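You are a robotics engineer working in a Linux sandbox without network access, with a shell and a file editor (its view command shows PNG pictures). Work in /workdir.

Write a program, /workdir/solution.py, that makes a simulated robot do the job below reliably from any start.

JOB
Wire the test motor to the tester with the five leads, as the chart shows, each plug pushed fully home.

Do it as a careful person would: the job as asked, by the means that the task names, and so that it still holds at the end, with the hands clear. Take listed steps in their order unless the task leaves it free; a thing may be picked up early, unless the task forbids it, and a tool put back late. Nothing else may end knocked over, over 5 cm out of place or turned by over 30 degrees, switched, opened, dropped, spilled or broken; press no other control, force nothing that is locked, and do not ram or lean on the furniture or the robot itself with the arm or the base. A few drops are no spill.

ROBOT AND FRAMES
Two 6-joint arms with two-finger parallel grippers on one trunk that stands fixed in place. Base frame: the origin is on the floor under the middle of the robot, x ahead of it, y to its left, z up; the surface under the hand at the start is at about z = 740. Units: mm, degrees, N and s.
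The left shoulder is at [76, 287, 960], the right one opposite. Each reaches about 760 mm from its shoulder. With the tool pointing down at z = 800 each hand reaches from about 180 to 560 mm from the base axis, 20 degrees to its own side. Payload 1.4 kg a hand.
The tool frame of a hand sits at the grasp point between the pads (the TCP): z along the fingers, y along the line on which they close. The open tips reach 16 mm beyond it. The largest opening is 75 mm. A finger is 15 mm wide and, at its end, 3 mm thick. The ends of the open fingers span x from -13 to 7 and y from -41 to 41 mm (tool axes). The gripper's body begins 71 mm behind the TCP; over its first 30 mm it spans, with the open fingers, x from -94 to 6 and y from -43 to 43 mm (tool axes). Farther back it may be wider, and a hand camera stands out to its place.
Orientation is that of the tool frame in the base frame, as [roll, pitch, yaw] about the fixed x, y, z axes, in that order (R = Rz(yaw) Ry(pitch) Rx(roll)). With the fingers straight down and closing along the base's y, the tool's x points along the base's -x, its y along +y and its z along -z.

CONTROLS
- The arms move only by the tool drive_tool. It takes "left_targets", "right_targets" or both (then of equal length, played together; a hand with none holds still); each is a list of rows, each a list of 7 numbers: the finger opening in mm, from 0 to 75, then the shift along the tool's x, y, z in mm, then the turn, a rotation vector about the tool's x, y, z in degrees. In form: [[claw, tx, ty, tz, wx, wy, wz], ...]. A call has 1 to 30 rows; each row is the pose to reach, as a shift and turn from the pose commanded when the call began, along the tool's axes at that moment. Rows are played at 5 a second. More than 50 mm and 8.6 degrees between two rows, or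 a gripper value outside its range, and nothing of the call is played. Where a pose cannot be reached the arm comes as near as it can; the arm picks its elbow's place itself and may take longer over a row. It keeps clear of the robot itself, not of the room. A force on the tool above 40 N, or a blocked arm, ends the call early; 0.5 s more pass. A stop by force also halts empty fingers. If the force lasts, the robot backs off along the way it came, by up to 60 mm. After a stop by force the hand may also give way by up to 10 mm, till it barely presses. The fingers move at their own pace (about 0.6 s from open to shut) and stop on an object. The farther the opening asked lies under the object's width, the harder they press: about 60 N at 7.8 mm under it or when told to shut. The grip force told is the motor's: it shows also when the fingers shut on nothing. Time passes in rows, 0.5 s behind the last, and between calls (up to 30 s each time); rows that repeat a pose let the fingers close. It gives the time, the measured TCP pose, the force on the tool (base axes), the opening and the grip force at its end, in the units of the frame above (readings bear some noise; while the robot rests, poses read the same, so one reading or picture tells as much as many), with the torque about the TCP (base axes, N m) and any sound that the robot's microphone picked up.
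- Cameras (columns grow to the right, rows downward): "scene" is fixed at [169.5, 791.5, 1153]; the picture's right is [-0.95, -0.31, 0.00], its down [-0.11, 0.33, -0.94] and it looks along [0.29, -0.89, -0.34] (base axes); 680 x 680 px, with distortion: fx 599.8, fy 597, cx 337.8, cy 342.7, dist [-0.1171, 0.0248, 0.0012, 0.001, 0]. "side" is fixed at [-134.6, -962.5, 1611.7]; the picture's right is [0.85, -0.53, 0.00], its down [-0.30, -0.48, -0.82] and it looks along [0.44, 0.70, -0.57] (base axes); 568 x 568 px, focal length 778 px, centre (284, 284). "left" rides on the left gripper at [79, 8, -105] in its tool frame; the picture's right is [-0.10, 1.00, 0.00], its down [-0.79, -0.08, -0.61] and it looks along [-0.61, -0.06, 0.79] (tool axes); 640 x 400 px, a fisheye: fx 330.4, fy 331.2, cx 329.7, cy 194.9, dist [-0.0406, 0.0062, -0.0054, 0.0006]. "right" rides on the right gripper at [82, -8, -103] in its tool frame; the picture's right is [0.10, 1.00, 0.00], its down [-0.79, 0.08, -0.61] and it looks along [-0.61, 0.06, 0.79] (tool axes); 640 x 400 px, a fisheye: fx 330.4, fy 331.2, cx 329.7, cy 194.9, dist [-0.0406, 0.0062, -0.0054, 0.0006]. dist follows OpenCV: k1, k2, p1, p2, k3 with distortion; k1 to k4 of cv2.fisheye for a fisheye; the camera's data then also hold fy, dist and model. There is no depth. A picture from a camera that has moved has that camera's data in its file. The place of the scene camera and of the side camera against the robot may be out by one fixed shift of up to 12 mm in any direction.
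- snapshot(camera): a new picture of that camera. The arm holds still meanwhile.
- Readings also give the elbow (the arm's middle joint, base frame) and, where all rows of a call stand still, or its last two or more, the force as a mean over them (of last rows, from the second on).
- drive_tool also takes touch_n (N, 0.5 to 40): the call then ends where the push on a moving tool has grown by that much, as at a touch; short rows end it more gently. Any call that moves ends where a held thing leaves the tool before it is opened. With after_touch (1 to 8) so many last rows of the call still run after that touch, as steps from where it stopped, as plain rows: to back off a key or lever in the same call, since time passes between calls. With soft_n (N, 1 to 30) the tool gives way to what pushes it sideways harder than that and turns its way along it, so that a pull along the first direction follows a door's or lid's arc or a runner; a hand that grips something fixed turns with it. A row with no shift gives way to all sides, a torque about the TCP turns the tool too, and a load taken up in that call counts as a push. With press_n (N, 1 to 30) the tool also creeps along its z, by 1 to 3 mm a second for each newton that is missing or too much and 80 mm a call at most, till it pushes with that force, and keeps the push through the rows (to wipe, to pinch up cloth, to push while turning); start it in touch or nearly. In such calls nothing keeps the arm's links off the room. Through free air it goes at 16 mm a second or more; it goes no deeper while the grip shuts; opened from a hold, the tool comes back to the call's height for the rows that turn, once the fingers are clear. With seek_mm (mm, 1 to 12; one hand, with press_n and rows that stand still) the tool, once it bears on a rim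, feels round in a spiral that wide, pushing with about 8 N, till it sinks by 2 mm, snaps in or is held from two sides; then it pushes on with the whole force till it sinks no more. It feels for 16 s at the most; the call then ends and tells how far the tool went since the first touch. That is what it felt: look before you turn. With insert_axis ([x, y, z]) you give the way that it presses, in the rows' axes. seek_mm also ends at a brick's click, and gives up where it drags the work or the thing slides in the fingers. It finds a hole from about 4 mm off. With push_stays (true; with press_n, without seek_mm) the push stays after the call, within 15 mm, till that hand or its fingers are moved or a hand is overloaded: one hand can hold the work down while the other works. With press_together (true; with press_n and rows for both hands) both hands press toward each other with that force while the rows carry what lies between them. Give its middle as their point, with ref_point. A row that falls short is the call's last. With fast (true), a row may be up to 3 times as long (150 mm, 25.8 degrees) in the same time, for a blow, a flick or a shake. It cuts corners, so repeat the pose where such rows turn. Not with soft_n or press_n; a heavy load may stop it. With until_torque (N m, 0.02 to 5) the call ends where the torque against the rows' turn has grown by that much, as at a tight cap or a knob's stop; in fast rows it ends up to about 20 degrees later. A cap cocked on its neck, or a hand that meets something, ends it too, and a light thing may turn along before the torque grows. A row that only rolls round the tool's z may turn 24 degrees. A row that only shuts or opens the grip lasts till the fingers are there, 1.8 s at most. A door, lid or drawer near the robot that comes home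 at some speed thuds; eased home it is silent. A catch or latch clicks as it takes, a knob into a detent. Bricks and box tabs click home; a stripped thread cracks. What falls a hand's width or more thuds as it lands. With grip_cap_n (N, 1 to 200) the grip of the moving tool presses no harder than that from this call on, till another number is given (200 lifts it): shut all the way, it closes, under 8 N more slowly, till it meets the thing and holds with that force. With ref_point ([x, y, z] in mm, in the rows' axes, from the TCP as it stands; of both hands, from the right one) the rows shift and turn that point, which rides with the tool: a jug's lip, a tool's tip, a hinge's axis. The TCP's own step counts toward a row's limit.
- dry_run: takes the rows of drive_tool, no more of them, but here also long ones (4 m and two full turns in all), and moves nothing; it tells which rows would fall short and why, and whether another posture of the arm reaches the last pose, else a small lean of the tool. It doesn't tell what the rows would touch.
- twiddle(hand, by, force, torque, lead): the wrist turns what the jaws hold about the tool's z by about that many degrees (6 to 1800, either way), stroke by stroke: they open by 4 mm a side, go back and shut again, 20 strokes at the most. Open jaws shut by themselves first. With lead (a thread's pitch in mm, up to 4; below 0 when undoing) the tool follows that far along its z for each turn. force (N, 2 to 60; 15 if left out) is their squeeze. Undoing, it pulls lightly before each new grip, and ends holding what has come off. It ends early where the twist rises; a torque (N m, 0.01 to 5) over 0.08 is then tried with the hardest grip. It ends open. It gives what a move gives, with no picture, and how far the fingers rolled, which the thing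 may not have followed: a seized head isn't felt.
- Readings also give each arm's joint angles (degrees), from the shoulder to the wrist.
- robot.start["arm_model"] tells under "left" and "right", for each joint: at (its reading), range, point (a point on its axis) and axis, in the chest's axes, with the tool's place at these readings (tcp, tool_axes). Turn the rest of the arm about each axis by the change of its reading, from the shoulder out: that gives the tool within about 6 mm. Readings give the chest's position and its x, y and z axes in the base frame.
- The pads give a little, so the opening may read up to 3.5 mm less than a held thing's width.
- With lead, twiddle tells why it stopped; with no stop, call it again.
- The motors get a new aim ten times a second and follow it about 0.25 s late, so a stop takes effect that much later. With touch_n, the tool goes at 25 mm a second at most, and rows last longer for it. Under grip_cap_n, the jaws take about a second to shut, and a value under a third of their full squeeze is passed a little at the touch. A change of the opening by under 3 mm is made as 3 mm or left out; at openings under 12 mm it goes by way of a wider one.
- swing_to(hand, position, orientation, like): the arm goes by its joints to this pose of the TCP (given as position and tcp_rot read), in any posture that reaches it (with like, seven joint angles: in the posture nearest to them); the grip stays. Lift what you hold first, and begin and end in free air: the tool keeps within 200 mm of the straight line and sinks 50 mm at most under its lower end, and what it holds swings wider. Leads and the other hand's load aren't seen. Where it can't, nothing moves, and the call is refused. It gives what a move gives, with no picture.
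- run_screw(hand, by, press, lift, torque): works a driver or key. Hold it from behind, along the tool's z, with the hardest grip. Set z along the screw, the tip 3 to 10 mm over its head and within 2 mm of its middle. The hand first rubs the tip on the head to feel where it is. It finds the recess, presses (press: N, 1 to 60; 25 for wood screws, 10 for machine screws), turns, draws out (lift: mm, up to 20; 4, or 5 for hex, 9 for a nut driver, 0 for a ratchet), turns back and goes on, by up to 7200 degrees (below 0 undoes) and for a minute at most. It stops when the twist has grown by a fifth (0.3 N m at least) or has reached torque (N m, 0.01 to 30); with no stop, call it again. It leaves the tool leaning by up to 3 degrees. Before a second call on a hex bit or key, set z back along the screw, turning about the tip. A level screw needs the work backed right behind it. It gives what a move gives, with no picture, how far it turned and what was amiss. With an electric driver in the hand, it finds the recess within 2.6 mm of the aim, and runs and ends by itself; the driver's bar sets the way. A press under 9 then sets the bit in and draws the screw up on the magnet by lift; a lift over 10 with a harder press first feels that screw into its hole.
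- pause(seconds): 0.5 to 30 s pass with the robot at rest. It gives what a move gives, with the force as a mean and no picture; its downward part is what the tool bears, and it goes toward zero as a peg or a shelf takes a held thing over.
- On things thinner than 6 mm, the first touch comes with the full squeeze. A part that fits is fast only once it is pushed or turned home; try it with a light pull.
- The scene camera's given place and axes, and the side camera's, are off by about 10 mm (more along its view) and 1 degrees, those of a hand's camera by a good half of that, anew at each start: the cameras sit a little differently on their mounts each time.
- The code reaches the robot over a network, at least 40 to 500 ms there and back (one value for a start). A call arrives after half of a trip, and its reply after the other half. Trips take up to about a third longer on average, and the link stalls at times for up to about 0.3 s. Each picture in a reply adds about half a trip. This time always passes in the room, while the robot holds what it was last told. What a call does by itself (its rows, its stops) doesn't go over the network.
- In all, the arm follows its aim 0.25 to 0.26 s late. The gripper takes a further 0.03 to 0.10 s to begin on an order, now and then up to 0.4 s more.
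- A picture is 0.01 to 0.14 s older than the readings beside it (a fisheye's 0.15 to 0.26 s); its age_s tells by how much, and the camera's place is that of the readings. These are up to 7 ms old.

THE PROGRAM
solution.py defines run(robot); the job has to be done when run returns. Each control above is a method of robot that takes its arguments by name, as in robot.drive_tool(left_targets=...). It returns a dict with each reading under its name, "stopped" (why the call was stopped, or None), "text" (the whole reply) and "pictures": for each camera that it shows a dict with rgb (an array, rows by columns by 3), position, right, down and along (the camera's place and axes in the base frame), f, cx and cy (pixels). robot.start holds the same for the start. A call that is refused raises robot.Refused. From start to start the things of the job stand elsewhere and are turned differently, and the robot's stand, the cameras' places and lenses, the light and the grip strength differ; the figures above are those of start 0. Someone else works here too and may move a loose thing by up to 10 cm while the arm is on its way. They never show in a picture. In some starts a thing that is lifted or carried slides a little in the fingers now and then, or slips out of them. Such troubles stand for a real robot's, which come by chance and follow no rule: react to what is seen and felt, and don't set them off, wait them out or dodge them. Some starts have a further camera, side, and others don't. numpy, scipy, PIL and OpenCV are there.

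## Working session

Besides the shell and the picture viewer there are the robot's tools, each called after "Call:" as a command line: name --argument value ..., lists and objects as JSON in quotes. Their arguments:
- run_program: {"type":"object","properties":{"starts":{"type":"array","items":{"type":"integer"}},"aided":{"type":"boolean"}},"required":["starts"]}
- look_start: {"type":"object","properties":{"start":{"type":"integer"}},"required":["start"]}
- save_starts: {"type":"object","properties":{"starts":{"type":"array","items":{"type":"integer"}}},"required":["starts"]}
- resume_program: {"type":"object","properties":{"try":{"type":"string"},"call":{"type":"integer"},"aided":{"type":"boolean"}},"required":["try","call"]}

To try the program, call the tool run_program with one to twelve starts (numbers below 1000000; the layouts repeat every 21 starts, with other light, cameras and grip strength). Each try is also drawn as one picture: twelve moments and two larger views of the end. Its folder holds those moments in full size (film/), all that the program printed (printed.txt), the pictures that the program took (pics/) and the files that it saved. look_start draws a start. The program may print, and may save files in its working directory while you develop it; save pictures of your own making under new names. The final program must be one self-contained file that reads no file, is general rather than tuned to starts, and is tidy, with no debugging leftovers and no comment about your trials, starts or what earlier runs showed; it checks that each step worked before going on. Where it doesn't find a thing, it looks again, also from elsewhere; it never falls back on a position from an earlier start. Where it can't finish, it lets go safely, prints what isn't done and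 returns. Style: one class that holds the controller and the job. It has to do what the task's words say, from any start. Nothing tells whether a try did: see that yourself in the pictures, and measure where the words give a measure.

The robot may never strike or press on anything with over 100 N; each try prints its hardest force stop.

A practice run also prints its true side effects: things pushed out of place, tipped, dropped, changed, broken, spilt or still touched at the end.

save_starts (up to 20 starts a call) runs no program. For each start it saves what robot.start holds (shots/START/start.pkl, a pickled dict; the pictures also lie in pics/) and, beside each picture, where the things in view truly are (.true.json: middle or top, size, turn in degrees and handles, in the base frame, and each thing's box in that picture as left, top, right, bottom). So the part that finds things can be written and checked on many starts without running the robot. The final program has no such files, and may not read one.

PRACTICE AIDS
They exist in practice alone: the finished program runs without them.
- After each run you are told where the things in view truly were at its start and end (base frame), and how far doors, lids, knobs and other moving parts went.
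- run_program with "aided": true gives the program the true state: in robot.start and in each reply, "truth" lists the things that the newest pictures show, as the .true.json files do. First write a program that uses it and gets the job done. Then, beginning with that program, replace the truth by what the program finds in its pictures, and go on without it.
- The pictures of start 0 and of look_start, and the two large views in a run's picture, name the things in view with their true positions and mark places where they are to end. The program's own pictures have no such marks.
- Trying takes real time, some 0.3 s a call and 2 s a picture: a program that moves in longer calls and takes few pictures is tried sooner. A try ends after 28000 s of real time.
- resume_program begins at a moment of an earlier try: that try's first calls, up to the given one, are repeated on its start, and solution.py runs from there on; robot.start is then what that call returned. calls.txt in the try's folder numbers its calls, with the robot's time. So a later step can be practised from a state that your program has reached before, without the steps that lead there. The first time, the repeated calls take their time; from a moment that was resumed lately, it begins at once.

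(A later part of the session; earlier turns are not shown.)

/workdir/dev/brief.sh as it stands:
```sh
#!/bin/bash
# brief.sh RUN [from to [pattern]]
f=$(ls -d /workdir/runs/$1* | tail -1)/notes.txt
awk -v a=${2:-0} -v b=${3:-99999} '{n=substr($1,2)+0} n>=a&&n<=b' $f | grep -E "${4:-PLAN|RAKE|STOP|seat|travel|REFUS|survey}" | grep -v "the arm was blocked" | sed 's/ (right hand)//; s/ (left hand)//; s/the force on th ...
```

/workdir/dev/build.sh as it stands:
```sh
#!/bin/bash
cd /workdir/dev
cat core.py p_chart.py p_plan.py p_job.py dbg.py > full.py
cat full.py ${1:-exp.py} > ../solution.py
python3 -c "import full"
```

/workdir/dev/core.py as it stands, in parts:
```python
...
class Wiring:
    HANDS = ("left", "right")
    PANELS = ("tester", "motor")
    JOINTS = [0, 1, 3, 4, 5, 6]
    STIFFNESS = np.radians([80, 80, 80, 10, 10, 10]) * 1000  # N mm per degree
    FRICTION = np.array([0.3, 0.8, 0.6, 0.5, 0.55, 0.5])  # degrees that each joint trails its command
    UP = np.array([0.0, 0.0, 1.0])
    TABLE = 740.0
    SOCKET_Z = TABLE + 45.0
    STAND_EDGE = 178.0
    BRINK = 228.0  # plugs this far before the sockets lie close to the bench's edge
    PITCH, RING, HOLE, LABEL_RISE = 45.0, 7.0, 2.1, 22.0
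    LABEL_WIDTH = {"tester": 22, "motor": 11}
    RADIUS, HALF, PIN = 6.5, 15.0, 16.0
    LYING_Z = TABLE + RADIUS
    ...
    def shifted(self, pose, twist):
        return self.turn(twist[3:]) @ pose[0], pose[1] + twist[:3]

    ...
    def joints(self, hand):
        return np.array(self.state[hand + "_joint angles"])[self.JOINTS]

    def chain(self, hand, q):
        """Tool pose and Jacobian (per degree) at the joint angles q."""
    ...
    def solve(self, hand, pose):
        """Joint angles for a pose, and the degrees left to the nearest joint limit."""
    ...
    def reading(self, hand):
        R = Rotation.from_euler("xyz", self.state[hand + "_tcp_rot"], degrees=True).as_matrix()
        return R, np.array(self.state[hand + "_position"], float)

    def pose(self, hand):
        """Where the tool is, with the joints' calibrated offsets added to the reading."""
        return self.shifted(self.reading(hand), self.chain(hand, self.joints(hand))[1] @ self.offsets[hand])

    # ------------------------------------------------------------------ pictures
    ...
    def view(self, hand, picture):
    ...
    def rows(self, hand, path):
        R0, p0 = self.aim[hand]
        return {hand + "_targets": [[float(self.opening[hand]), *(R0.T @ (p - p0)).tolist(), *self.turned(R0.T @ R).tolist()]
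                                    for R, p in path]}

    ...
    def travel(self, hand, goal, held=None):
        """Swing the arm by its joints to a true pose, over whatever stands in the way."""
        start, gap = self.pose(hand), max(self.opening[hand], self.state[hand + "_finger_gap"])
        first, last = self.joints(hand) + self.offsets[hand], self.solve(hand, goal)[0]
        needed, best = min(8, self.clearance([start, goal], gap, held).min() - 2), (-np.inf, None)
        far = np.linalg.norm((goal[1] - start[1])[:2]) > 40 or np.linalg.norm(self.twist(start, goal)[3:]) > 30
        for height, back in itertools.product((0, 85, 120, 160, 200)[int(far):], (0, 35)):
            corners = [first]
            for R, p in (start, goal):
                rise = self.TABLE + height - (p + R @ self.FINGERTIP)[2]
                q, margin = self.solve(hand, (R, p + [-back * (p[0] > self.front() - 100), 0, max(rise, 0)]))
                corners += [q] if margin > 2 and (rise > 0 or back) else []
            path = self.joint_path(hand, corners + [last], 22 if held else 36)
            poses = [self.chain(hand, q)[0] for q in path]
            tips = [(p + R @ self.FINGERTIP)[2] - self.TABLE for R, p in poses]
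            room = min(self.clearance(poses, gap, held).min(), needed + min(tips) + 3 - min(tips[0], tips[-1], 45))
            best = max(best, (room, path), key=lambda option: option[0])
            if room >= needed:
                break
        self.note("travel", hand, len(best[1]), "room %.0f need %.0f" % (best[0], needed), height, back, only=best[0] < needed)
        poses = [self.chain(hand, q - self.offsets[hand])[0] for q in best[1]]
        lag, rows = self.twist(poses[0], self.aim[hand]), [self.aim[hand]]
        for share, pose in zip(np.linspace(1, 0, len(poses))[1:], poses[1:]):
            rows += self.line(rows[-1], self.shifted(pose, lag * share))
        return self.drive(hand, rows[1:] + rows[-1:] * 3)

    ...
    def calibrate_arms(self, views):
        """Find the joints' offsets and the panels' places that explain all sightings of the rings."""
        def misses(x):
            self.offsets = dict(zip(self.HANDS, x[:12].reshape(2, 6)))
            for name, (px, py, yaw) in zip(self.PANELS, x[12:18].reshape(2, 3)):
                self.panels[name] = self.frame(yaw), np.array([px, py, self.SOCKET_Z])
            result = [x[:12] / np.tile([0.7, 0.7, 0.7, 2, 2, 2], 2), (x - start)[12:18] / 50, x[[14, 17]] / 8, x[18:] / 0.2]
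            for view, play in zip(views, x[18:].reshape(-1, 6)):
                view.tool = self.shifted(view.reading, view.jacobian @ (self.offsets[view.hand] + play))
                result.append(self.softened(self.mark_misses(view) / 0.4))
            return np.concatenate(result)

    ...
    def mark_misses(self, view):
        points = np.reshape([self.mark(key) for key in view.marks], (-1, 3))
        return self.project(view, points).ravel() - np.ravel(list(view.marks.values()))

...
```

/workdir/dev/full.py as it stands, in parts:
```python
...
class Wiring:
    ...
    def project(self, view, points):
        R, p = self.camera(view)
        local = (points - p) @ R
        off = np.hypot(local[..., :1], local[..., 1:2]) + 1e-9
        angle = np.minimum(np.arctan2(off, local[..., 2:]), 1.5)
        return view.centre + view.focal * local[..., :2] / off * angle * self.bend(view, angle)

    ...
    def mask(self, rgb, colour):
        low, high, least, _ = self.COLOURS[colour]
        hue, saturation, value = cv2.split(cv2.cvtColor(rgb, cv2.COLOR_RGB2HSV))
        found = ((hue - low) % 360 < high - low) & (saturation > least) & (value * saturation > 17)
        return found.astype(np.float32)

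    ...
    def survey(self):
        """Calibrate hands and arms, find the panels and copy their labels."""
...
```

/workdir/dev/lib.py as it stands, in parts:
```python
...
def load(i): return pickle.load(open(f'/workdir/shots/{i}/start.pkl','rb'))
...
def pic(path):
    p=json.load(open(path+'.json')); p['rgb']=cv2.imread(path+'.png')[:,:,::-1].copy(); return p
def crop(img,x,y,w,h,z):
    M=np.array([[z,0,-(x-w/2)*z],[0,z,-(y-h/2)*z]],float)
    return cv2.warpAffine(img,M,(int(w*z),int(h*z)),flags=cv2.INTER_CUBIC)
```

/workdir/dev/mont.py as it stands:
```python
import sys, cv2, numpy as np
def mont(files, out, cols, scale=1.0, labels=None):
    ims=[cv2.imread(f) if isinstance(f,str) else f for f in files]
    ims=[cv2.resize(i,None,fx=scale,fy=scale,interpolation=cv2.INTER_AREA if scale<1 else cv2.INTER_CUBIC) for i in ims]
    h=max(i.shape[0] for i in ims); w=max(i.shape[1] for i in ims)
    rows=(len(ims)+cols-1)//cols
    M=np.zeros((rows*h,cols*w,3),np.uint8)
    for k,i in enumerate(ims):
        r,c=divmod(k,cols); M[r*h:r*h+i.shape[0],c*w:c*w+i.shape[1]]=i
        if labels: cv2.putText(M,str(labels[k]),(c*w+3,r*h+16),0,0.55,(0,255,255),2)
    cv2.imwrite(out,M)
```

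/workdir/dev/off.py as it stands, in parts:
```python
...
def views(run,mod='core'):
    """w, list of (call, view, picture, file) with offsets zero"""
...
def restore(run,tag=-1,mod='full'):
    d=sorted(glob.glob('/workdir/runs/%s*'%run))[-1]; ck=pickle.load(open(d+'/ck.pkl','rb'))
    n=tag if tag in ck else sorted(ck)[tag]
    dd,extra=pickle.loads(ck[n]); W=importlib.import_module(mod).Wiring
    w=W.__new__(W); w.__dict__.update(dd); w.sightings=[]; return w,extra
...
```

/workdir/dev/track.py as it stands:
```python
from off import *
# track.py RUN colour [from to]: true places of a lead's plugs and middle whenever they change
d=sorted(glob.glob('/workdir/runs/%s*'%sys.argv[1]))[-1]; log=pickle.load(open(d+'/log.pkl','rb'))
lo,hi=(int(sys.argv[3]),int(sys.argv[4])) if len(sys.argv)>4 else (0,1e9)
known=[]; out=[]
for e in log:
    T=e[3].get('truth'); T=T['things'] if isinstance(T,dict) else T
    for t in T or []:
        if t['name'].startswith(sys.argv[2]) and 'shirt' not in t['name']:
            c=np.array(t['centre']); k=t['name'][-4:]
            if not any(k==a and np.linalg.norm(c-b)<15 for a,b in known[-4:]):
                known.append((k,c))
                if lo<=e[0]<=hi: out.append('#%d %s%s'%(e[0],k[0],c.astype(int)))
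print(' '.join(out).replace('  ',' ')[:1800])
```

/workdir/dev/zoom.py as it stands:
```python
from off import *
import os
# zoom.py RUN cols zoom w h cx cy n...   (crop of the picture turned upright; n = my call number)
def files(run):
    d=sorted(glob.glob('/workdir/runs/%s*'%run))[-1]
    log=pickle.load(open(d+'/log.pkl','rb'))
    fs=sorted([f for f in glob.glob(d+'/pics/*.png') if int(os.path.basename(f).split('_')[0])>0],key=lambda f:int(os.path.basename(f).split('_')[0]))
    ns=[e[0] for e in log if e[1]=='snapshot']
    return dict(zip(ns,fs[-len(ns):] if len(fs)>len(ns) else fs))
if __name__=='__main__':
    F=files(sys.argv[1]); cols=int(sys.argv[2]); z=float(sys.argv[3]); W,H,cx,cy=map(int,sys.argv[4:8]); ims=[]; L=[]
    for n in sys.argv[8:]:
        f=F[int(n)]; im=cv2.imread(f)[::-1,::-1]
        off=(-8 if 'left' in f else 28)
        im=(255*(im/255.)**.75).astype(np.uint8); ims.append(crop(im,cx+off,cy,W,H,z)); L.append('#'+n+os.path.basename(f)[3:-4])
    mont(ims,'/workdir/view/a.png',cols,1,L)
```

View /workdir/start0/pics/000_scene.png

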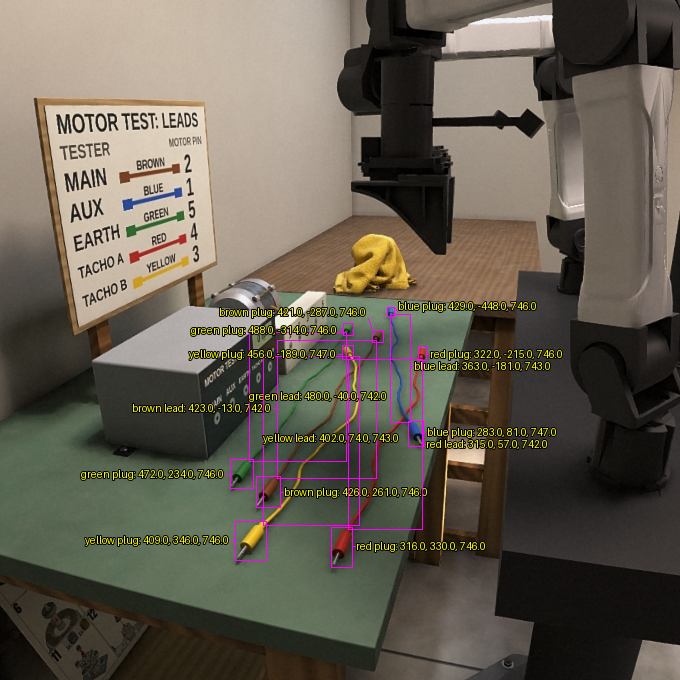

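```bash
cd /workdir && for r in 025_start2 025_start14; do W=110 dev/brief.sh $r 0 9999 "spot|down|held" | awk '/spot/{s=$3" "$4" z"$8" "$9; d=""} /down/{if(d=="")d=$0} /held/{if(s!=""){print s, "|", d, "|", $0; s=""}}' | sed 's/#[0-9]* //g' | cut -c1-200; done; cat dev/rerun.py; sed -n 1,60p dev/off.py
```

```text
0.69 0.94 z745 y-83 | down 1.5 [-2.9 0.1 2.9 -0.2 0.5 0.1] [-1.4 0.4 6.8] | held 0.60 0.62 [12.4 1. 2.1] [1.2 1.3]
0.62 0.82 z749 y89 | down 1.5 [ 2.5 1.2 6.2 0.4 -0.5 -0. ] [-1.4 -2.4 3.5] | held 0.64 0.66 [1.1 0.6 4.5] [ 1.6 -0.3]
0.70 0.73 z746 y-87 | down 1.5 [-2.5 0.6 1.9 0.2 0.6 0.1] [0.2 1.7 5.1] | held 0.63 0.63 [12.3 0.8 4.2] [0.7 0.2]
0.73 0.87 z751 y81 | down 1.5 [ 1.1 0.2 6.5 0.2 -0. -0.1] [-1.5 -2.7 4.4] | held 0.68 0.76 [ 5.2 0.6 -1.1] [0.4 0.1]
0.74 0.86 z750 y79 | down 1.5 [ 1.1 0.4 6.3 0.2 -0.1 -0.1] [-2.4 -2.7 6.5] | held 0.72 0.76 [-0.8 0.5 4. ] [1.5 0. ]
0.75 0.82 z744 y-124 | down 1.5 [-3.1 0.6 1.6 0.2 0.7 0. ] [-0.4 -0.4 3.4] | held 0.73 0.73 [11.3 0.8 4.5] [0.7 0.1]
0.57 0.87 z754 y97 | down 1.5 [ 1.3 0.4 10.6 0.2 -0.1 -0.1] [0.1 -0.8 5.6] | held 0.51 0.63 [-5.2 1.3 2.7] [-0.8 4. ]
0.56 0.76 z753 y94 | down 1.5 [ 0.3 -0.8 10.3 -0. -0.1 -0.1] [-0.7 -4 5.7] | held 0.54 0.65 [-4.4 1. 3. ] [0.3 5.1]
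0.67 0.82 z753 y87 | down 1.5 [ 0.7 0.8 7.5 0.3 -0.1 -0. ] [-1 -4.1 7.1] | held 0.71 0.75 [-0.1 0.9 3.3] [ 1. -0.3]
0.76 0.74 z745 y-87 | down 1.5 [-1.7 1.1 1.2 0.1 0.3 0.1] [-1.5 2.6 6.3] | held 0.73 0.73 [13.9 1.1 3.6] [0.5 0.2]
0.56 0.77 z753 y91 | down 1.5 [ 0.3 -2.3 10.4 -0.4 0.3 -0.2] [-1.1 -2.5 6.5] | held 0.61 0.68 [1.5 1.1 2.2] [0.8 0.5]
0.55 0.87 z753 y90 | down -1.5 [ 2.8 4.4 10.4 1.1 -0.6 0.1] [0.7 -0.9 4.8] | held 0.54 0.63 [-1.5 0.8 2.2] [ 1.5 -1.1]
0.64 0.79 z745 y-6 | down -1.5 [-1. 1.4 0.2 0.2 0.4 0.2] [-2.5 2 7.2] | held 0.64 0.64 [ 8.4 -0.3 4.1] [-0.7 -1.3]
0.71 0.71 z745 y-88 | down 1.5 [-2.4 0.2 0.8 0.2 -0.2 -0.1] [-1.1 0.7 4.6] | held 0.75 0.75 [14.8 0.4 4.2] [-0.7 -0.1]
0.66 0.76 z751 y57 | down 1.5 [ 0.2 -0.1 5.4 0.1 -0. -0.1] [-0.4 -3.1 7.2] | held 0.69 0.71 [2.6 0.4 3.6] [ 0.2 -0.6]
0.67 0.91 z745 y-83 | down 1.5 [-0.6 -0.8 1.6 0. 0.2 0.1] [0.2 0.2 4.3] | held 0.63 0.63 [11.8 0.5 4.3] [-0.3 -0.2]
0.66 0.77 z746 y104 | down 1.5 [-0.5 0.2 2. -0. 0. -0. ] [-1.3 0.1 2.6] | held 0.61 0.62 [12.2 -0.7 4.4] [-1.6 -0.2]
0.60 0.74 z744 y-93 | down -1.5 [ 0.4 -0.8 2.2 0.1 0.1 -0.1] [-2.4 1.7 2.8] | held 0.62 0.61 [8.2 0.6 4. ] [-0.6 -0.1]
0.74 0.79 z750 y90 | down 1.5 [ 1.3 -0.6 6. -0. -0. -0.1] [-0.8 -1.7 5.7] | held 0.71 0.75 [2.1 0.6 4.2] [-0.1 0.3]
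0.77 0.82 z746 y-90 | down 1.5 [-0.6 0.3 1. 0.1 0. 0.1] [-1.1 1.6 5.6] | held 0.76 0.76 [13. 0.5 4.4] [-0.9 -0.4]
0.73 0.87 z745 y-53 | down 1.5 [-1.5 -1.3 0.9 -0.2 0.2 -0. ] [-1 -0.3 4.5] | held 0.74 0.74 [14.1 0.3 3.6] [-0.2 -0.5]
0.73 0.78 z749 y92 | down 1.5 [ 0.5 -1.2 7.2 -0.3 0.1 -0.2] [-1.6 -1.2 6.5] | held 0.73 0.74 [1.6 0.5 4.1] [ 0. -0.2]
"""Replay a run's own solution.py offline against its log; stop before call N+1 and hand back the stack's locals."""
from off import *
from zoom import files
import os, types, copy
class Halt(BaseException): pass
def rerun(run,N,src=None,hook=None):
    d=sorted(glob.glob('/workdir/runs/%s*'%run))[-1]; s=int(d.split('start')[-1].split('_')[0])
    log={e[0]:e for e in pickle.load(open(d+'/log.pkl','rb'))}; F=files(run)
    m=types.ModuleType('sol'); exec(compile(open(src or d+'/solution.py').read(),'sol','exec'),m.__dict__)
    ck=pickle.load(open(d+'/ck.pkl','rb')); n0=max(n for n in ck if n<=N)
    m.Wiring.note=lambda *a:None
    class R:
        Refused=ZeroDivisionError; n=n0
        def __getattr__(s,name):
            def call(**k):
                if s.n==N:
                    f=sys._getframe(); st=[]
                    while f: st.append((f.f_code.co_name,dict(f.f_locals))); f=f.f_back
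                    e=Halt(); e.stack=st; raise e
                s.n+=1; e=log[s.n]; assert e[1]==name,(s.n,e[1],name)
                r=dict(e[3])
                if 'refused' in r: raise ZeroDivisionError
                if name=='snapshot': r['pictures']={k['camera']:pic(F[s.n][:-4])}
                return r
            return call
    dd,extra=pickle.loads(ck[n0]); w=m.Wiring.__new__(m.Wiring); w.__dict__.update(dd); w.sightings=[]; w.robot=R()
    if hook: hook(w)
    try: w.wire(**extra)
    except Halt as e: return w,e.stack,d
def checkpoint(run,N):
    w,stack,d=rerun(run,N)
    extra={}
    for name,l in stack:
        for k in ('task','offset','hand','colour','key','held'):
            if k in l and k not in extra: extra[k]=l[k]
    dd={k:v for k,v in w.__dict__.items() if k not in('robot','sightings') and not callable(v)}
    dd['state']={k:v for k,v in dd['state'].items() if k!='pictures'}
    os.makedirs('/workdir/cks',exist_ok=True); pickle.dump((dd,extra),open('/workdir/cks/%s_%d.pkl'%(run,N),'wb'))
    return w,extra
if __name__=='__main__':
    for n in sys.argv[2:]:
        w,extra=checkpoint(sys.argv[1],int(n)); print(n,list(extra),w.tip(extra['task']) if 'task' in extra else '')
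import sys,importlib; sys.path.insert(0,'/workdir/dev')
from lib import *
from mont import mont
from types import SimpleNamespace
np.set_printoptions(precision=2,suppress=True,linewidth=170)
def mk(start,mod='core'):
    W=importlib.import_module(mod).Wiring
    return W(SimpleNamespace(start=start))
def spy(w):
    """record the outline of the last fit"""
    f=w.fit; w.drawn=[]
    def g(view,outline,sigma,reaches,*a,**k):
        x,found=f(view,outline,sigma,reaches,*a,**k)[:2]
        w.drawn.append((w.project(view,outline(x)[0](x)),found)); return x,found
    w.fit=g
def draw(view,items,z=4,box=None,size=(110,110)):
    if box is None:
        c=np.vstack([i[0] for i in items]); c=(c.min(0)+c.max(0))/2
    else: c=np.array(box,float)
    im=crop((255*(np.clip(view.rgb,0,255)/255)**.8).astype(np.uint8)[:,:,::-1].copy(),c[0],c[1],size[0],size[1],z)
    for px,fd in items:
        for q,f in zip(px,fd):
            u=(q-c+np.array(size)/2)*z
            cv2.circle(im,(int(u[0]*16),int(u[1]*16)),20,(255,255,255) if f else (255,0,255),-1,cv2.LINE_AA,4)
    return im[::-1,::-1].copy()
def replay(run,mod='core'):
    """yields (w, call number, picture file, view) for each snapshot of a run"""
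    import os
    d=sorted(glob.glob('/workdir/runs/%s*'%run))[-1]; s=int(d.split('start')[-1].split('_')[0])
    log=pickle.load(open(d+'/log.pkl','rb'))
    start=load(s); w=mk(start,mod)
    fs=sorted([f[:-4] for f in glob.glob(d+'/pics/*.png') if int(os.path.basename(f).split('_')[0])>0],key=lambda f:int(os.path.basename(f).split('_')[0]))
    return w,start,log,fs
def views(run,mod='core'):
    """w, list of (call, view, picture, file) with offsets zero"""
    w,start,log,fs=replay(run,mod)
    for h in w.HANDS:
        v=w.view(h,start['pictures'][h]); w.balance(v); w.calibrate_mount(v)
    out=[]; fs=list(fs)
    for e in log:
        n,name,k,r=e[:4]
        if name=='snapshot':
            f=fs.pop(0); p=pic(f)
            if k['camera'] in w.HANDS: v=w.view(k['camera'],p); v.state=w.state; v.truth=r.get('truth'); v.n=n; v.file=f; out.append(v)
        elif 'left_position' in r: w.state=r
    return w,out
def restore(run,tag=-1,mod='full'):
    d=sorted(glob.glob('/workdir/runs/%s*'%run))[-1]; ck=pickle.load(open(d+'/ck.pkl','rb'))
    n=tag if tag in ck else sorted(ck)[tag]
    dd,extra=pickle.loads(ck[n]); W=importlib.import_module(mod).Wiring
    w=W.__new__(W); w.__dict__.update(dd); w.sightings=[]; return w,extra
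def u8(a): return np.clip(a,0,255).astype(np.uint8)[...,::-1].copy()
```

```bash
cd /workdir && cat dev/t18.py; cat > dev/t23.py <<'EOF'
from off import *
import re
np.set_printoptions(precision=1,suppress=True)
for run in sys.argv[1:]:
    d=sorted(glob.glob('/workdir/runs/%s*'%run))[-1]; log={e[0]:e for e in pickle.load(open(d+'/log.pkl','rb'))}
    w,_=restore(run,0,'full'); rows=[]
    for l in open(d+'/notes.txt'):
        t=l.split(); n=int(t[0][1:])
        if t[1]=='PLAN': hand=t[5]
        if t[1]=='down':
            r=log[n][3]; w.state=r; R,p=w.pose(hand); J=w.chain(hand,w.joints(hand))[1]
            low=min((p+R@[x,y,16])[2] for x in (6.5,-4.5) for y in (14,-14))-740
            rows.append((hand[0],round(J[2,1],1),round(J[2,2],1),round(J[2,3],1),round(low,1),r[hand+'_wrist_force'][2],int(p[0]),int(p[1])))
    print(run)
    for r in sorted(rows,key=lambda r:(r[0],abs(r[1]))): print('  ',*r)
EOF
cd dev && python3 t23.py 025_start2 025_start14 | awk '{printf "%s |", $0} NR%2==0{print ""}'
```

```text
# offline survey on recorded views
from off import *
import time
for run in sys.argv[1:]:
    w,V=views(run,'full'); V=[v for v in V if v.n<=40]; it=iter(V)
    w.note=lambda *a: print(run,*a)
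    def visit(hand,pose,gap):
        v=next(it); assert v.hand==hand; v.tool=w.shifted(v.reading,v.jacobian@w.offsets[hand]); return v
    w.visit=visit; w.balance=lambda v:0; w.calibrate_mount=lambda v:0; t=time.time()
    w.survey(); print('   %.1fs'%(time.time()-t),w.offsets)
025_start2 |   l -4.3 -2.4 0.0 -1.5 4.4 329 237 |
   l -4.5 -1.3 1.5 5.9 4.4 191 30 |   l -4.8 -2.5 0.1 -2.1 6.7 359 242 |
   l -4.9 -2.6 0.0 -1.7 3.5 360 235 |   l -5.9 -3.9 -1.9 0.2 7.2 339 70 |
   l -6.0 -3.8 -1.4 0.8 3.6 342 63 |   l -6.0 -4.0 -1.9 0.5 3.7 344 66 |
   l -6.4 -4.0 -1.6 -0.1 4.9 394 96 |   l -6.4 -4.0 -1.6 -0.3 6.7 393 97 |
   r -2.0 0.8 2.6 3.4 4.4 208 -319 |   r -3.0 -1.0 1.5 2.1 6.9 214 -437 |
   r -3.4 -1.1 1.5 2.1 3.5 284 -337 |   r -3.6 -0.3 2.5 11.8 2.6 300 -316 |
   r -3.7 -1.7 0.7 1.4 3.4 305 -352 |   r -3.8 -1.6 0.9 1.8 3.4 306 -365 |
   r -4.2 -2.8 -1.0 1.1 6.3 267 -487 |   r -4.5 -1.7 1.4 2.4 3.0 272 -496 |
   r -5.4 -3.2 -0.7 2.2 6.8 407 -283 |   r -5.4 -3.0 -0.3 1.8 5.1 381 -427 |
   r -7.7 -4.7 -1.7 6.5 4.4 295 110 |   r -7.8 -4.8 -1.7 8.7 5.7 296 112 |
   r -7.8 -4.7 -1.7 6.4 6.5 296 112 |   r -8.1 -4.8 -1.4 6.1 3.5 364 92 |
   r -8.1 -4.9 -1.7 7.5 7.1 258 151 |   r -10.0 -5.8 -1.6 10.3 6.5 332 239 |
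   r -10.2 -5.8 -1.4 10.6 5.6 359 238 |   r -10.2 -5.8 -1.5 10.2 5.7 360 238 |
   r -10.2 -5.9 -1.7 10.7 5.4 334 246 |   r -10.3 -5.8 -1.5 10.2 5.6 360 241 |
   r -10.3 -5.8 -1.5 10.2 4.5 362 241 |   r -10.3 -5.9 -1.7 10.4 4.8 336 251 |
025_start14 |   l -3.3 -1.6 0.5 -1.3 5.4 291 289 |
   l -4.0 -1.9 0.4 -1.0 6.6 327 292 |   l -5.9 -3.1 0.1 -0.0 3.4 422 209 |
   l -6.2 -3.3 0.1 0.1 3.3 447 237 |   l -6.3 -2.9 0.6 2.0 2.6 449 222 |
   l -7.9 -3.7 0.3 16.2 4.4 505 65 |   l -8.0 -4.4 -1.3 9.1 5.7 504 62 |
   l -8.2 -4.2 0.0 29.7 11.9 505 59 |   l -8.3 -4.3 -0.1 23.1 8.6 507 54 |
   r -4.1 -2.5 -0.4 0.8 4.6 303 -424 |   r -4.2 -2.3 -0.0 0.8 4.5 322 -215 |
   r -5.2 -2.8 -0.1 0.9 5.6 377 -396 |   r -6.0 -3.1 0.1 1.5 4.3 439 -321 |
   r -6.1 -4.0 -1.5 2.9 4.2 437 -336 |   r -7.5 -4.6 -1.5 2.1 7.8 517 -332 |
   r -7.6 -3.9 -0.2 2.2 2.8 497 -462 |   r -7.7 -4.8 -1.9 5.4 7.2 290 104 |
   r -8.8 -5.1 -1.5 6.0 5.7 379 125 |   r -9.1 -5.3 -1.6 7.2 6.5 332 174 |
```

```bash
cd /workdir/dev && python3 - <<'EOF'
import re
s=open('core.py').read()
s=s.replace('''    UP = np.array''','''    SAG = np.array([0, 0.09, 0.09, 0.2, 0.2, 0])  # degrees that gravity bends each joint, per mm that a degree lifts the tool
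    UP = np.array''',1)
s=s.replace('''        """Where the tool is, with the joints' calibrated offsets added to the reading."""
        return self.shifted(self.reading(hand), self.chain(hand, self.joints(hand))[1] @ self.offsets[hand])
''','''        """Where the tool is, with the joints' calibrated offsets and their sag added to the reading."""
        jacobian = self.chain(hand, self.joints(hand))[1]
        return self.shifted(self.reading(hand), jacobian @ self.unread(hand, jacobian))

    def unread(self, hand, jacobian):
        """How much farther each joint is turned than it reads."""
        return self.offsets[hand] - self.SAG * jacobian[2]
''')
s=s.replace("view.jacobian @ (self.offsets[view.hand] + play))","view.jacobian @ (self.unread(view.hand, view.jacobian) + play))")
s=s.replace('''        first, last = self.joints(hand) + self.offsets[hand], self.solve(hand, goal)[0]
''','''        first, last = self.joints(hand), self.solve(hand, goal)[0]
        first = first + self.unread(hand, self.chain(hand, first)[1])
''')
s=s.replace("poses = [self.chain(hand, q - self.offsets[hand])[0] for q in best[1]]","poses = [self.chain(hand, q - self.unread(hand, self.chain(hand, q)[1]))[0] for q in best[1]]")
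open('core.py','w').write(s)
EOF
./build.sh; cat > t24.py <<'EOF'
from off import *
import full
np.set_printoptions(precision=1,suppress=True)
def one(run,sags):
    d=sorted(glob.glob('/workdir/runs/%s*'%run))[-1]; log={e[0]:e for e in pickle.load(open(d+'/log.pkl','rb'))}
    full.Wiring.SAG=np.zeros(6)
    w,V=views(run,'full'); V=[v for v in V if v.n<=40]; it=iter(V); used=[]
    w.note=lambda *a: 0
    def visit(hand,pose,gap):
        v=next(it); v.tool=w.shifted(v.reading,v.jacobian@w.offsets[hand]); used.append(v); return v
    w.visit=visit; w.balance=lambda v:0; w.calibrate_mount=lambda v:0
    w.survey()
    downs=[]; biases=[]
    for l in open(d+'/notes.txt'):
        t=l.split(); n=int(t[0][1:])
        if t[1]=='PLAN': hand=t[5]
        if t[1]=='down': downs.append((hand,log[n][3]))
    for a,a3,b in sags:
        full.Wiring.SAG=np.array([0,a,a3,b,b,0]); w.calibrate_arms(used); out=[]
        for hand,r in downs:
            w.state=r; R,p=w.pose(hand); out.append((hand=='left',min((p+R@[x,y,16])[2] for x in (6.5,-4.5) for y in (14,-14))-740))
        out=np.array(out); res=np.concatenate([w.mark_misses(v) for v in used])
        txt=''
        for k in (1,0):
            z=out[out[:,0]==k,1]; z=z[z<np.median(z)+(9 if a<.05 else 4.5)]
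            if len(z): txt+=' %s n%d %.1f+-%.1f [%.1f %.1f]'%('RL'[k],len(z),z.mean(),z.std(),z.min(),z.max())
        print(run,a,a3,b,txt,'res %.2f'%res.std(),w.offsets['left'],w.offsets['right'],w.panels['tester'][1][:2])
for run in sys.argv[1:]: one(run,[(0,0,0),(.06,.06,0),(.1,.1,0),(.14,.14,0),(.1,.1,.3),(.14,0,0),(.18,.18,0)])
EOF
python3 t24.py 025_start2 & python3 t24.py 025_start14 > /tmp/o2; wait; cat /tmp/o2
```

```text
025_start2 0 0 0  L n9 0.2+-2.2 [-2.1 5.9] R n22 6.3+-3.8 [1.1 11.8] res 0.14 [-0.8 -0.1  0.1 -0.6  1.1  2.1] [-0.4 -0.4 -0.6 -1.3 -1.5  0.6] [439.4 -11.6]
025_start2 0.06 0.06 0  L n8 0.0+-0.9 [-1.2 1.3] R n21 4.5+-2.0 [1.6 7.2] res 0.14 [-0.8 -0.5 -0.2 -0.6  1.1  2.2] [-0.3 -0.6 -0.9 -1.3 -1.5  0.6] [439.3 -11.4]
025_start2 0.1 0.1 0  L n8 0.3+-0.8 [-0.7 1.6] R n21 3.4+-1.0 [1.9 6.3] res 0.14 [-0.8 -0.8 -0.3 -0.6  1.2  2.2] [-0.3 -0.8 -1.  -1.4 -1.5  0.6] [439.2 -11.2]
025_start2 0.14 0.14 0  L n8 0.7+-0.7 [-0.2 1.9] R n21 2.4+-1.0 [1.1 5.3] res 0.14 [-0.7 -1.1 -0.5 -0.6  1.2  2.2] [-0.3 -1.  -1.2 -1.4 -1.5  0.6] [439.2 -11. ]
025_start2 0.1 0.1 0.3  L n8 0.3+-0.7 [-0.6 1.7] R n21 3.8+-1.5 [0.9 6.7] res 0.14 [-0.7 -0.9 -0.5 -0.6  1.2  2.3] [-0.4 -0.9 -1.2 -1.4 -1.5  0.5] [438.  -11.4]
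025_start2 0.14 0 0  L n8 -0.2+-0.7 [-1.2 0.9] R n21 1.9+-0.9 [0.6 4.7] res 0.14 [-0.8 -1.   0.1 -0.5  1.2  2.2] [-0.4 -0.9 -0.6 -1.4 -1.5  0.5] [439.6 -11.4]
025_start2 0.18 0.18 0  L n8 1.0+-0.6 [0.3 2.2] R n21 1.4+-1.9 [-1.6 4.3] res 0.14 [-0.7 -1.4 -0.6 -0.6  1.3  2.3] [-0.2 -1.2 -1.4 -1.5 -1.5  0.6] [439.1 -10.9]
025_start14 0 0 0  L n6 1.5+-3.6 [-1.3 9.1] R n10 3.0+-2.2 [0.8 7.2] res 0.14 [ 0.4 -0.7  0.3 -2.8  0.2 -3. ] [-1.  -0.2 -0.5 -0.8 -0.8  1.9] [541.8  31.8]
025_start14 0.06 0.06 0  L n5 0.9+-1.0 [-0.1 2.7] R n10 2.8+-1.5 [1.6 5.5] res 0.14 [ 0.4 -1.2  0.1 -2.8  0.2 -3. ] [-1.  -0.6 -0.7 -0.9 -0.8  1.9] [541.6  32. ]
025_start14 0.1 0.1 0  L n5 1.5+-0.9 [0.8 3.2] R n10 2.7+-1.1 [1.3 4.4] res 0.14 [ 0.3 -1.5 -0.1 -2.8  0.2 -3. ] [-0.9 -0.9 -0.9 -1.  -0.8  1.9] [541.5  32.1]
025_start14 0.14 0.14 0  L n5 2.2+-0.8 [1.6 3.7] R n10 2.6+-0.9 [1.0 4.1] res 0.14 [ 0.3 -1.8 -0.2 -2.8  0.2 -3. ] [-0.9 -1.2 -1.  -1.  -0.8  1.9] [541.4  32.3]
025_start14 0.1 0.1 0.3  L n5 1.9+-1.0 [0.8 3.4] R n10 3.2+-1.1 [1.9 5.1] res 0.15 [ 0.3 -1.5 -0.3 -2.8  0.2 -3. ] [-1.  -0.9 -1.1 -0.9 -0.8  1.9] [540.4  32. ]
025_start14 0.14 0 0  L n5 1.1+-0.7 [0.6 2.6] R n10 1.8+-1.0 [0.3 3.5] res 0.14 [ 0.3 -1.7  0.3 -2.7  0.2 -3.1] [-1.  -1.1 -0.4 -0.9 -0.8  1.8] [541.9  31.8]
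025_start14 0.18 0.18 0  L n6 3.8+-2.3 [2.3 8.6] R n10 2.5+-1.0 [0.6 3.7] res 0.14 [ 0.3 -2.1 -0.4 -2.8  0.2 -3. ] [-0.9 -1.4 -1.2 -1.  -0.8  1.9] [541.3  32.4]
```

```bash
cd /workdir/dev && python3 - <<'EOF'
s=open('core.py').read()
s=s.replace('''    SAG = np.array([0, 0.09, 0.09, 0.2, 0.2, 0])  # degrees that gravity bends each joint, per mm that a degree lifts the tool
''','''    SAG = np.array([0, 0.14, 0.05, 0, 0, 0])  # degrees that each joint sags, per 57 mm of the hand's leverage
''')
s=s.replace("return self.offsets[hand] - self.SAG * jacobian[2]","return self.offsets[hand] - self.SAG * (jacobian[2] + 5)")
open('core.py','w').write(s)
s=open('t24.py').read()
s=s.replace("[(0,0,0),(.06,.06,0),(.1,.1,0),(.14,.14,0),(.1,.1,.3),(.14,0,0),(.18,.18,0)]","[(.14,0,0),(.14,.05,0),(.17,0,0),(.12,.12,0)]")
open('t24.py','w').write(s)
EOF
./build.sh; python3 t24.py 025_start2 024_start0 & python3 t24.py 025_start14 > /tmp/o2; wait; cat /tmp/o2
```

```text
025_start2 0.14 0 0  L n8 0.1+-0.7 [-0.9 1.2] R n21 2.5+-0.9 [1.1 5.2] res 0.14 [-0.8 -0.4  0.2 -0.5  1.2  2.2] [-0.3 -0.3 -0.5 -1.4 -1.5  0.6] [439. -11.]
025_start2 0.14 0.05 0  L n8 0.4+-0.7 [-0.6 1.5] R n21 2.6+-0.9 [1.5 5.3] res 0.14 [-0.8 -0.4  0.2 -0.5  1.2  2.2] [-0.3 -0.3 -0.5 -1.4 -1.5  0.6] [439. -11.]
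025_start2 0.17 0 0  L n8 0.2+-0.6 [-0.7 1.3] R n21 1.7+-1.2 [0.1 4.5] res 0.14 [-0.8 -0.5  0.3 -0.5  1.2  2.2] [-0.3 -0.3 -0.5 -1.4 -1.5  0.6] [438.9 -10.9]
025_start2 0.12 0.12 0  L n8 0.7+-0.7 [-0.2 1.9] R n21 3.2+-0.8 [2.1 6.0] res 0.14 [-0.8 -0.4  0.1 -0.5  1.2  2.2] [-0.3 -0.3 -0.6 -1.3 -1.5  0.6] [439.1 -11.1]
024_start0 0.14 0 0  L n25 2.8+-0.5 [1.7 3.9] R n19 1.5+-1.1 [-0.3 4.8] res 0.10 [ 0.6 -0.8  0.4  2.5  2.4  3.2] [-0.8 -0.3  0.2  3.1 -1.9 -1.9] [520.1  85.1]
024_start0 0.14 0.05 0  L n25 3.2+-0.5 [2.1 4.3] R n19 1.8+-1.2 [0.1 5.1] res 0.10 [ 0.6 -0.8  0.4  2.5  2.4  3.2] [-0.8 -0.3  0.2  3.1 -1.9 -1.9] [520.   85.1]
024_start0 0.17 0 0  L n25 3.0+-0.6 [1.8 4.0] R n19 1.3+-1.3 [-0.8 4.8] res 0.10 [ 0.6 -0.9  0.4  2.5  2.4  3.2] [-0.8 -0.4  0.2  3.1 -1.9 -1.9] [519.9  85.1]
024_start0 0.12 0.12 0  L n25 3.6+-0.5 [2.5 4.8] R n19 2.2+-1.1 [0.5 5.6] res 0.10 [ 0.6 -0.8  0.3  2.5  2.4  3.3] [-0.8 -0.3  0.1  3.1 -1.9 -1.9] [520.1  85.1]
025_start14 0.14 0 0  L n5 1.4+-0.8 [0.8 3.0] R n10 2.2+-1.0 [0.7 3.8] res 0.14 [ 0.3 -1.1  0.4 -2.7  0.2 -3. ] [-0.9 -0.5 -0.3 -0.9 -0.8  1.9] [541.3  32.2]
025_start14 0.14 0.05 0  L n5 1.8+-0.8 [1.2 3.3] R n10 2.4+-0.9 [0.9 4.0] res 0.14 [ 0.3 -1.1  0.4 -2.7  0.2 -3. ] [-0.9 -0.5 -0.3 -0.9 -0.8  1.9] [541.3  32.2]
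025_start14 0.17 0 0  L n5 1.7+-0.7 [1.3 3.2] R n10 2.0+-0.9 [0.4 3.5] res 0.14 [ 0.3 -1.2  0.5 -2.7  0.2 -3. ] [-0.9 -0.5 -0.3 -0.9 -0.8  1.9] [541.2  32.2]
025_start14 0.12 0.12 0  L n5 2.1+-0.8 [1.4 3.7] R n10 2.9+-0.9 [1.3 4.4] res 0.14 [ 0.3 -1.   0.4 -2.7  0.2 -3. ] [-0.9 -0.4 -0.4 -0.9 -0.8  1.9] [541.3  32.2]
```

```bash
cd /workdir && W=150 dev/brief.sh 025_start2 0 9999 . | grep -E -A3 "RAKE" | cut -c1-150 | head -30; W=260 dev/brief.sh 025_start2 0 9999 scan | sed -n '1p;$p'; W=150 dev/brief.sh 025_start2 0 9999 . | grep -E -A2 "PLAN (yellow \(motor|blue \(tester)" | head -30; tail -3 runs/025_start2/printed.txt | cut -c1-400
```

```text
#78 RAKE blue left [182.5 34.9 761.7]
#82 spot 0.73 0.97 95 (184 36 744 y97 p-0) T(182 37 747 t90)
#82 MARK left
#86 scan brown 2.55 (356 243 746 y97 p0.1) T(352 242 746 t90) brown 2.36 (405 -298 746 y-84 p0) T(403 -304 746 t90) red 2.69 (263 135 746 y90 p-0) T(2
#86 RAKE blue left [184.4 34.5 761.8]
#90 spot 0.73 0.98 93 (184 36 744 y97 p-0) T(182 37 747 t90)
#90 MARK left
#94 scan brown 2.53 (405 -299 747 y-82 p-0.1) T(403 -304 746 t90) brown 2.43 (356 242 746 y97 p0.1) T(352 242 746 t90) red 2.69 (262 135 746 y92 p0) T
#94 RAKE blue left [184.3 34.1 761.8]
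#98 spot 0.73 0.97 94 (183 36 744 y98 p-0) T(182 37 747 t90)
#98 MARK left
#114 scan brown 2.67 (410 -298 746 y-84 p-0.1) T(403 -304 746 t90) brown 2.61 (358 244 746 y95 p-0.2) T(352 242 746 t90) red 2.68 (259 133 746 y93 p0.
#40 scan brown 2.61 (406 -298 746 y-84 p-0.3) T(403 -304 746 t90) brown 2.55 (354 243 746 y97 p0.1) T(352 242 746 t90) red 2.79 (206 -334 746 y-114 p-0.1) T(201 -338 750 t93) red 2.72 (262 200 746 y91 p-0) T(258 199 746 t90) yellow 2.72 (292 109 746 y87 p0.1) 
#780 scan yellow 2.08 (433 -57 745 y18 p-0.3) T(419 -105 785 t90) blue 2.53 (176 35 747 y43 p0.2) T(178 26 749 t99)
#597 PLAN blue (tester 1) left {-50 -30 -12 -5 0 45.7 0.5 38.1} (([269.4 123. 746.5]) (53.6432927077325))
#601 spot 0.72 0.98 64 (188 22 742 y54 p-0.2) T(184 25 747 t90)
#603 down 1.5 [-2.7 1.4 6.7 0.7 1. -0.1] [-0.4 1.8 4.4]
undone [('motor', 2), ('tester', 1)] {('motor', 0): 0, ('motor', 3): 0, ('tester', 1): 8, ('tester', 4): 1, ('tester', 0): 6, ('motor', 2): 5}
8 filled
```

```bash
cd /workdir && grep scan runs/025_start2/notes.txt | python3 -c "
import sys,re
for l in sys.stdin:
    print(l.split()[0],re.findall(r'yellow [\d.]+ \(.*?\) T\(.*?\)',l))
" | tail -22 | cut -c1-140 | awk 'NR%2==1'; cd dev; python3 track.py 025_start2 yellow | cut -c1-120 | tail -12; tail -n 12 ../runs/025_start2/notes.txt | cut -c1-120
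```

```text
#59 ['yellow 2.71 (292 109 746 y86 p0.0) T(288 107 746 t90)', 'yellow 1.73 (249 -156 747 y-112 p-0.0) T(288 107 746 t90)']
#86 ['yellow 2.71 (293 110 746 y83 p-0.0) T(288 108 747 t90)', 'yellow 1.69 (267 -48 746 y80 p-0.1) T(288 108 747 t90)']
#114 ['yellow 2.73 (293 110 747 y82 p-0.1) T(288 108 747 t90)', 'yellow 2.23 (250 -431 746 y-92 p-0.0) T(246 -435 747 t90)']
#186 ['yellow 2.69 (291 110 746 y83 p0.1) T(288 108 747 t90)', 'yellow 1.63 (269 -45 746 y81 p-0.1) T(288 108 747 t90)']
#238 ['yellow 2.73 (291 111 747 y80 p-0.1) T(289 109 746 t90)', 'yellow 1.71 (269 -31 746 y-76 p0.1) T(289 109 746 t90)']
#299 ['yellow 1.76 (327 -132 747 y52 p-0.2) T(419 -105 785 t90)']
#346 ['yellow 1.69 (301 -132 747 y-126 p0.1) T(419 -105 785 t90)']
#423 ['yellow 1.90 (492 -130 747 y-0 p0.1) T(419 -105 785 t90)']
#502 ['yellow 1.75 (327 -93 746 y52 p-0.0) T(419 -105 785 t90)']
#630 ['yellow 2.03 (495 -129 747 y0 p0.1) T(419 -105 785 t90)']
#729 ['yellow 2.15 (439 -56 746 y18 p-0.5) T(419 -105 785 t90)']
#1 l[ 264 -164 743] #1 p[288 107 746] #1 p[ 246 -435 746] #228 p[287 106 766] #251 l[ 245 -225 750] #251 p[ 374 -103 792
#752 press ((19.75587503935745) 24) tip [17.8 0.4 -0. ] SNAP
#756 seat (tester 0) 6 0.74 0.8 (424 78 785 y0 p-0.0) T(419 75 785 t90)
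#756 MARK left
#780 scan yellow 2.08 (433 -57 745 y18 p-0.3) T(419 -105 785 t90) blue 2.53 (176 35 747 y43 p0.2) T(178 26 749 t99)
#783 seat (motor 4) 6 0.74 0.2 (430 -374 785 y1 p-0.2) T(419 -377 785 t90)
#785 seat (motor 3) 6 0.76 0.0 (430 -329 785 y1 p-0.3) T(419 -332 785 t90)
#787 seat (motor 1) 6 0.71 -0.9 (430 -239 785 y1 p-0.0) T(419 -242 785 t90)
#789 seat (motor 0) 6 0.74 -0.9 (429 -195 785 y1 p-0.1) T(419 -197 785 t90)
#791 seat (tester 4) 6 0.76 1.6 (426 -102 785 y0 p0.1) T(419 -105 785 t90)
#793 seat (tester 3) 6 0.75 0.9 (426 -57 785 y1 p0.1) T(419 -60 785 t90)
#795 seat (tester 2) 6 0.73 0.8 (426 -12 785 y1 p-0.2) T(419 -15 785 t90)
#797 seat (tester 0) 6 0.74 0.7 (425 78 785 y1 p0.0) T(419 75 785 t90)
```

```bash
cd /workdir/dev && python3 - <<'EOF'
import pickle
log=pickle.load(open('../runs/025_start2/log.pkl','rb'))
print([(e[0],e[2]['camera'][0]) for e in log if e[1]=='snapshot' and 755<e[0]<782])
EOF
```

```text
[(756, 'l'), (758, 'l'), (760, 'r'), (762, 'l'), (764, 'r'), (766, 'l'), (768, 'r'), (770, 'l'), (772, 'r'), (774, 'l'), (776, 'r'), (778, 'l'), (780, 'r')]
```

```bash
cd /workdir/dev && python3 zoom.py 025_start2 3 0.8 640 400 300 200 760 764 768 772 776 780
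```

```text
(no output)
```

View /workdir/view/a.png

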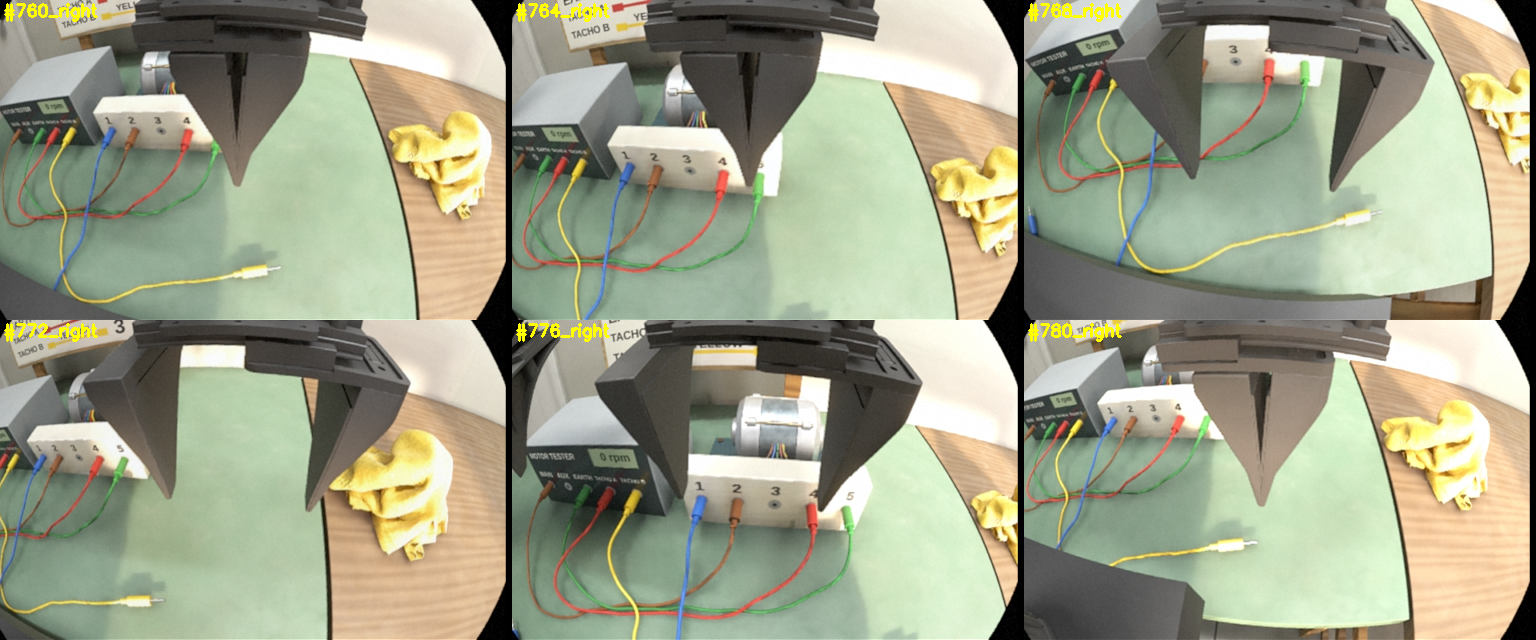

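```bash
cd /workdir/dev && cat > t25.py <<'EOF'
from off import *
from zoom import files
import full
run='025_start2'; F=files(run); d=sorted(glob.glob('/workdir/runs/%s*'%run))[-1]; log={e[0]:e for e in pickle.load(open(d+'/log.pkl','rb'))}
w,_=restore(run,756); print(w.gain)
ims=[]
for n in (760,768,772,780):
    w.state=log[n-1][3]; p=pic(F[n][:-4]); v=w.view('right',p); px=w.project(v,np.array([251,-432,746.5])); c=px.round().astype(int)
    print(n,[tuple(int(a) for a in p['rgb'][c[1]+k,c[0]]) for k in range(-9,10,2)])
    ims.append(crop(p['rgb'][:,:,::-1].copy(),c[0],c[1],90,50,4)); ims.append(crop(np.dstack([w.mask(v.rgb,'yellow')*255]*3).astype(np.uint8),c[0],c[1],90,50,4))
mont(ims,'/workdir/view/a.png',4,1)
EOF
python3 t25.py
```

```text
{'left': array([1., 1., 1.]), 'right': array([1., 1., 1.])}
760 [(198, 201, 161), (244, 246, 229), (246, 249, 235), (247, 249, 229), (250, 249, 199), (246, 239, 118), (233, 215, 69), (165, 159, 79), (112, 128, 100), (112, 131, 110)]
768 [(192, 204, 165), (235, 239, 216), (246, 249, 245), (247, 249, 250), (244, 247, 244), (246, 247, 222), (244, 245, 153), (242, 237, 95), (209, 202, 96), (148, 156, 116)]
772 [(241, 245, 215), (244, 244, 222), (242, 244, 215), (244, 242, 180), (242, 230, 102), (226, 198, 58), (158, 150, 79), (111, 127, 101), (107, 130, 106), (111, 134, 110)]
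780 [(255, 255, 201), (255, 255, 249), (255, 255, 255), (253, 253, 253), (255, 255, 240), (255, 255, 159), (253, 242, 101), (177, 174, 97), (133, 154, 121), (131, 154, 127)]
```

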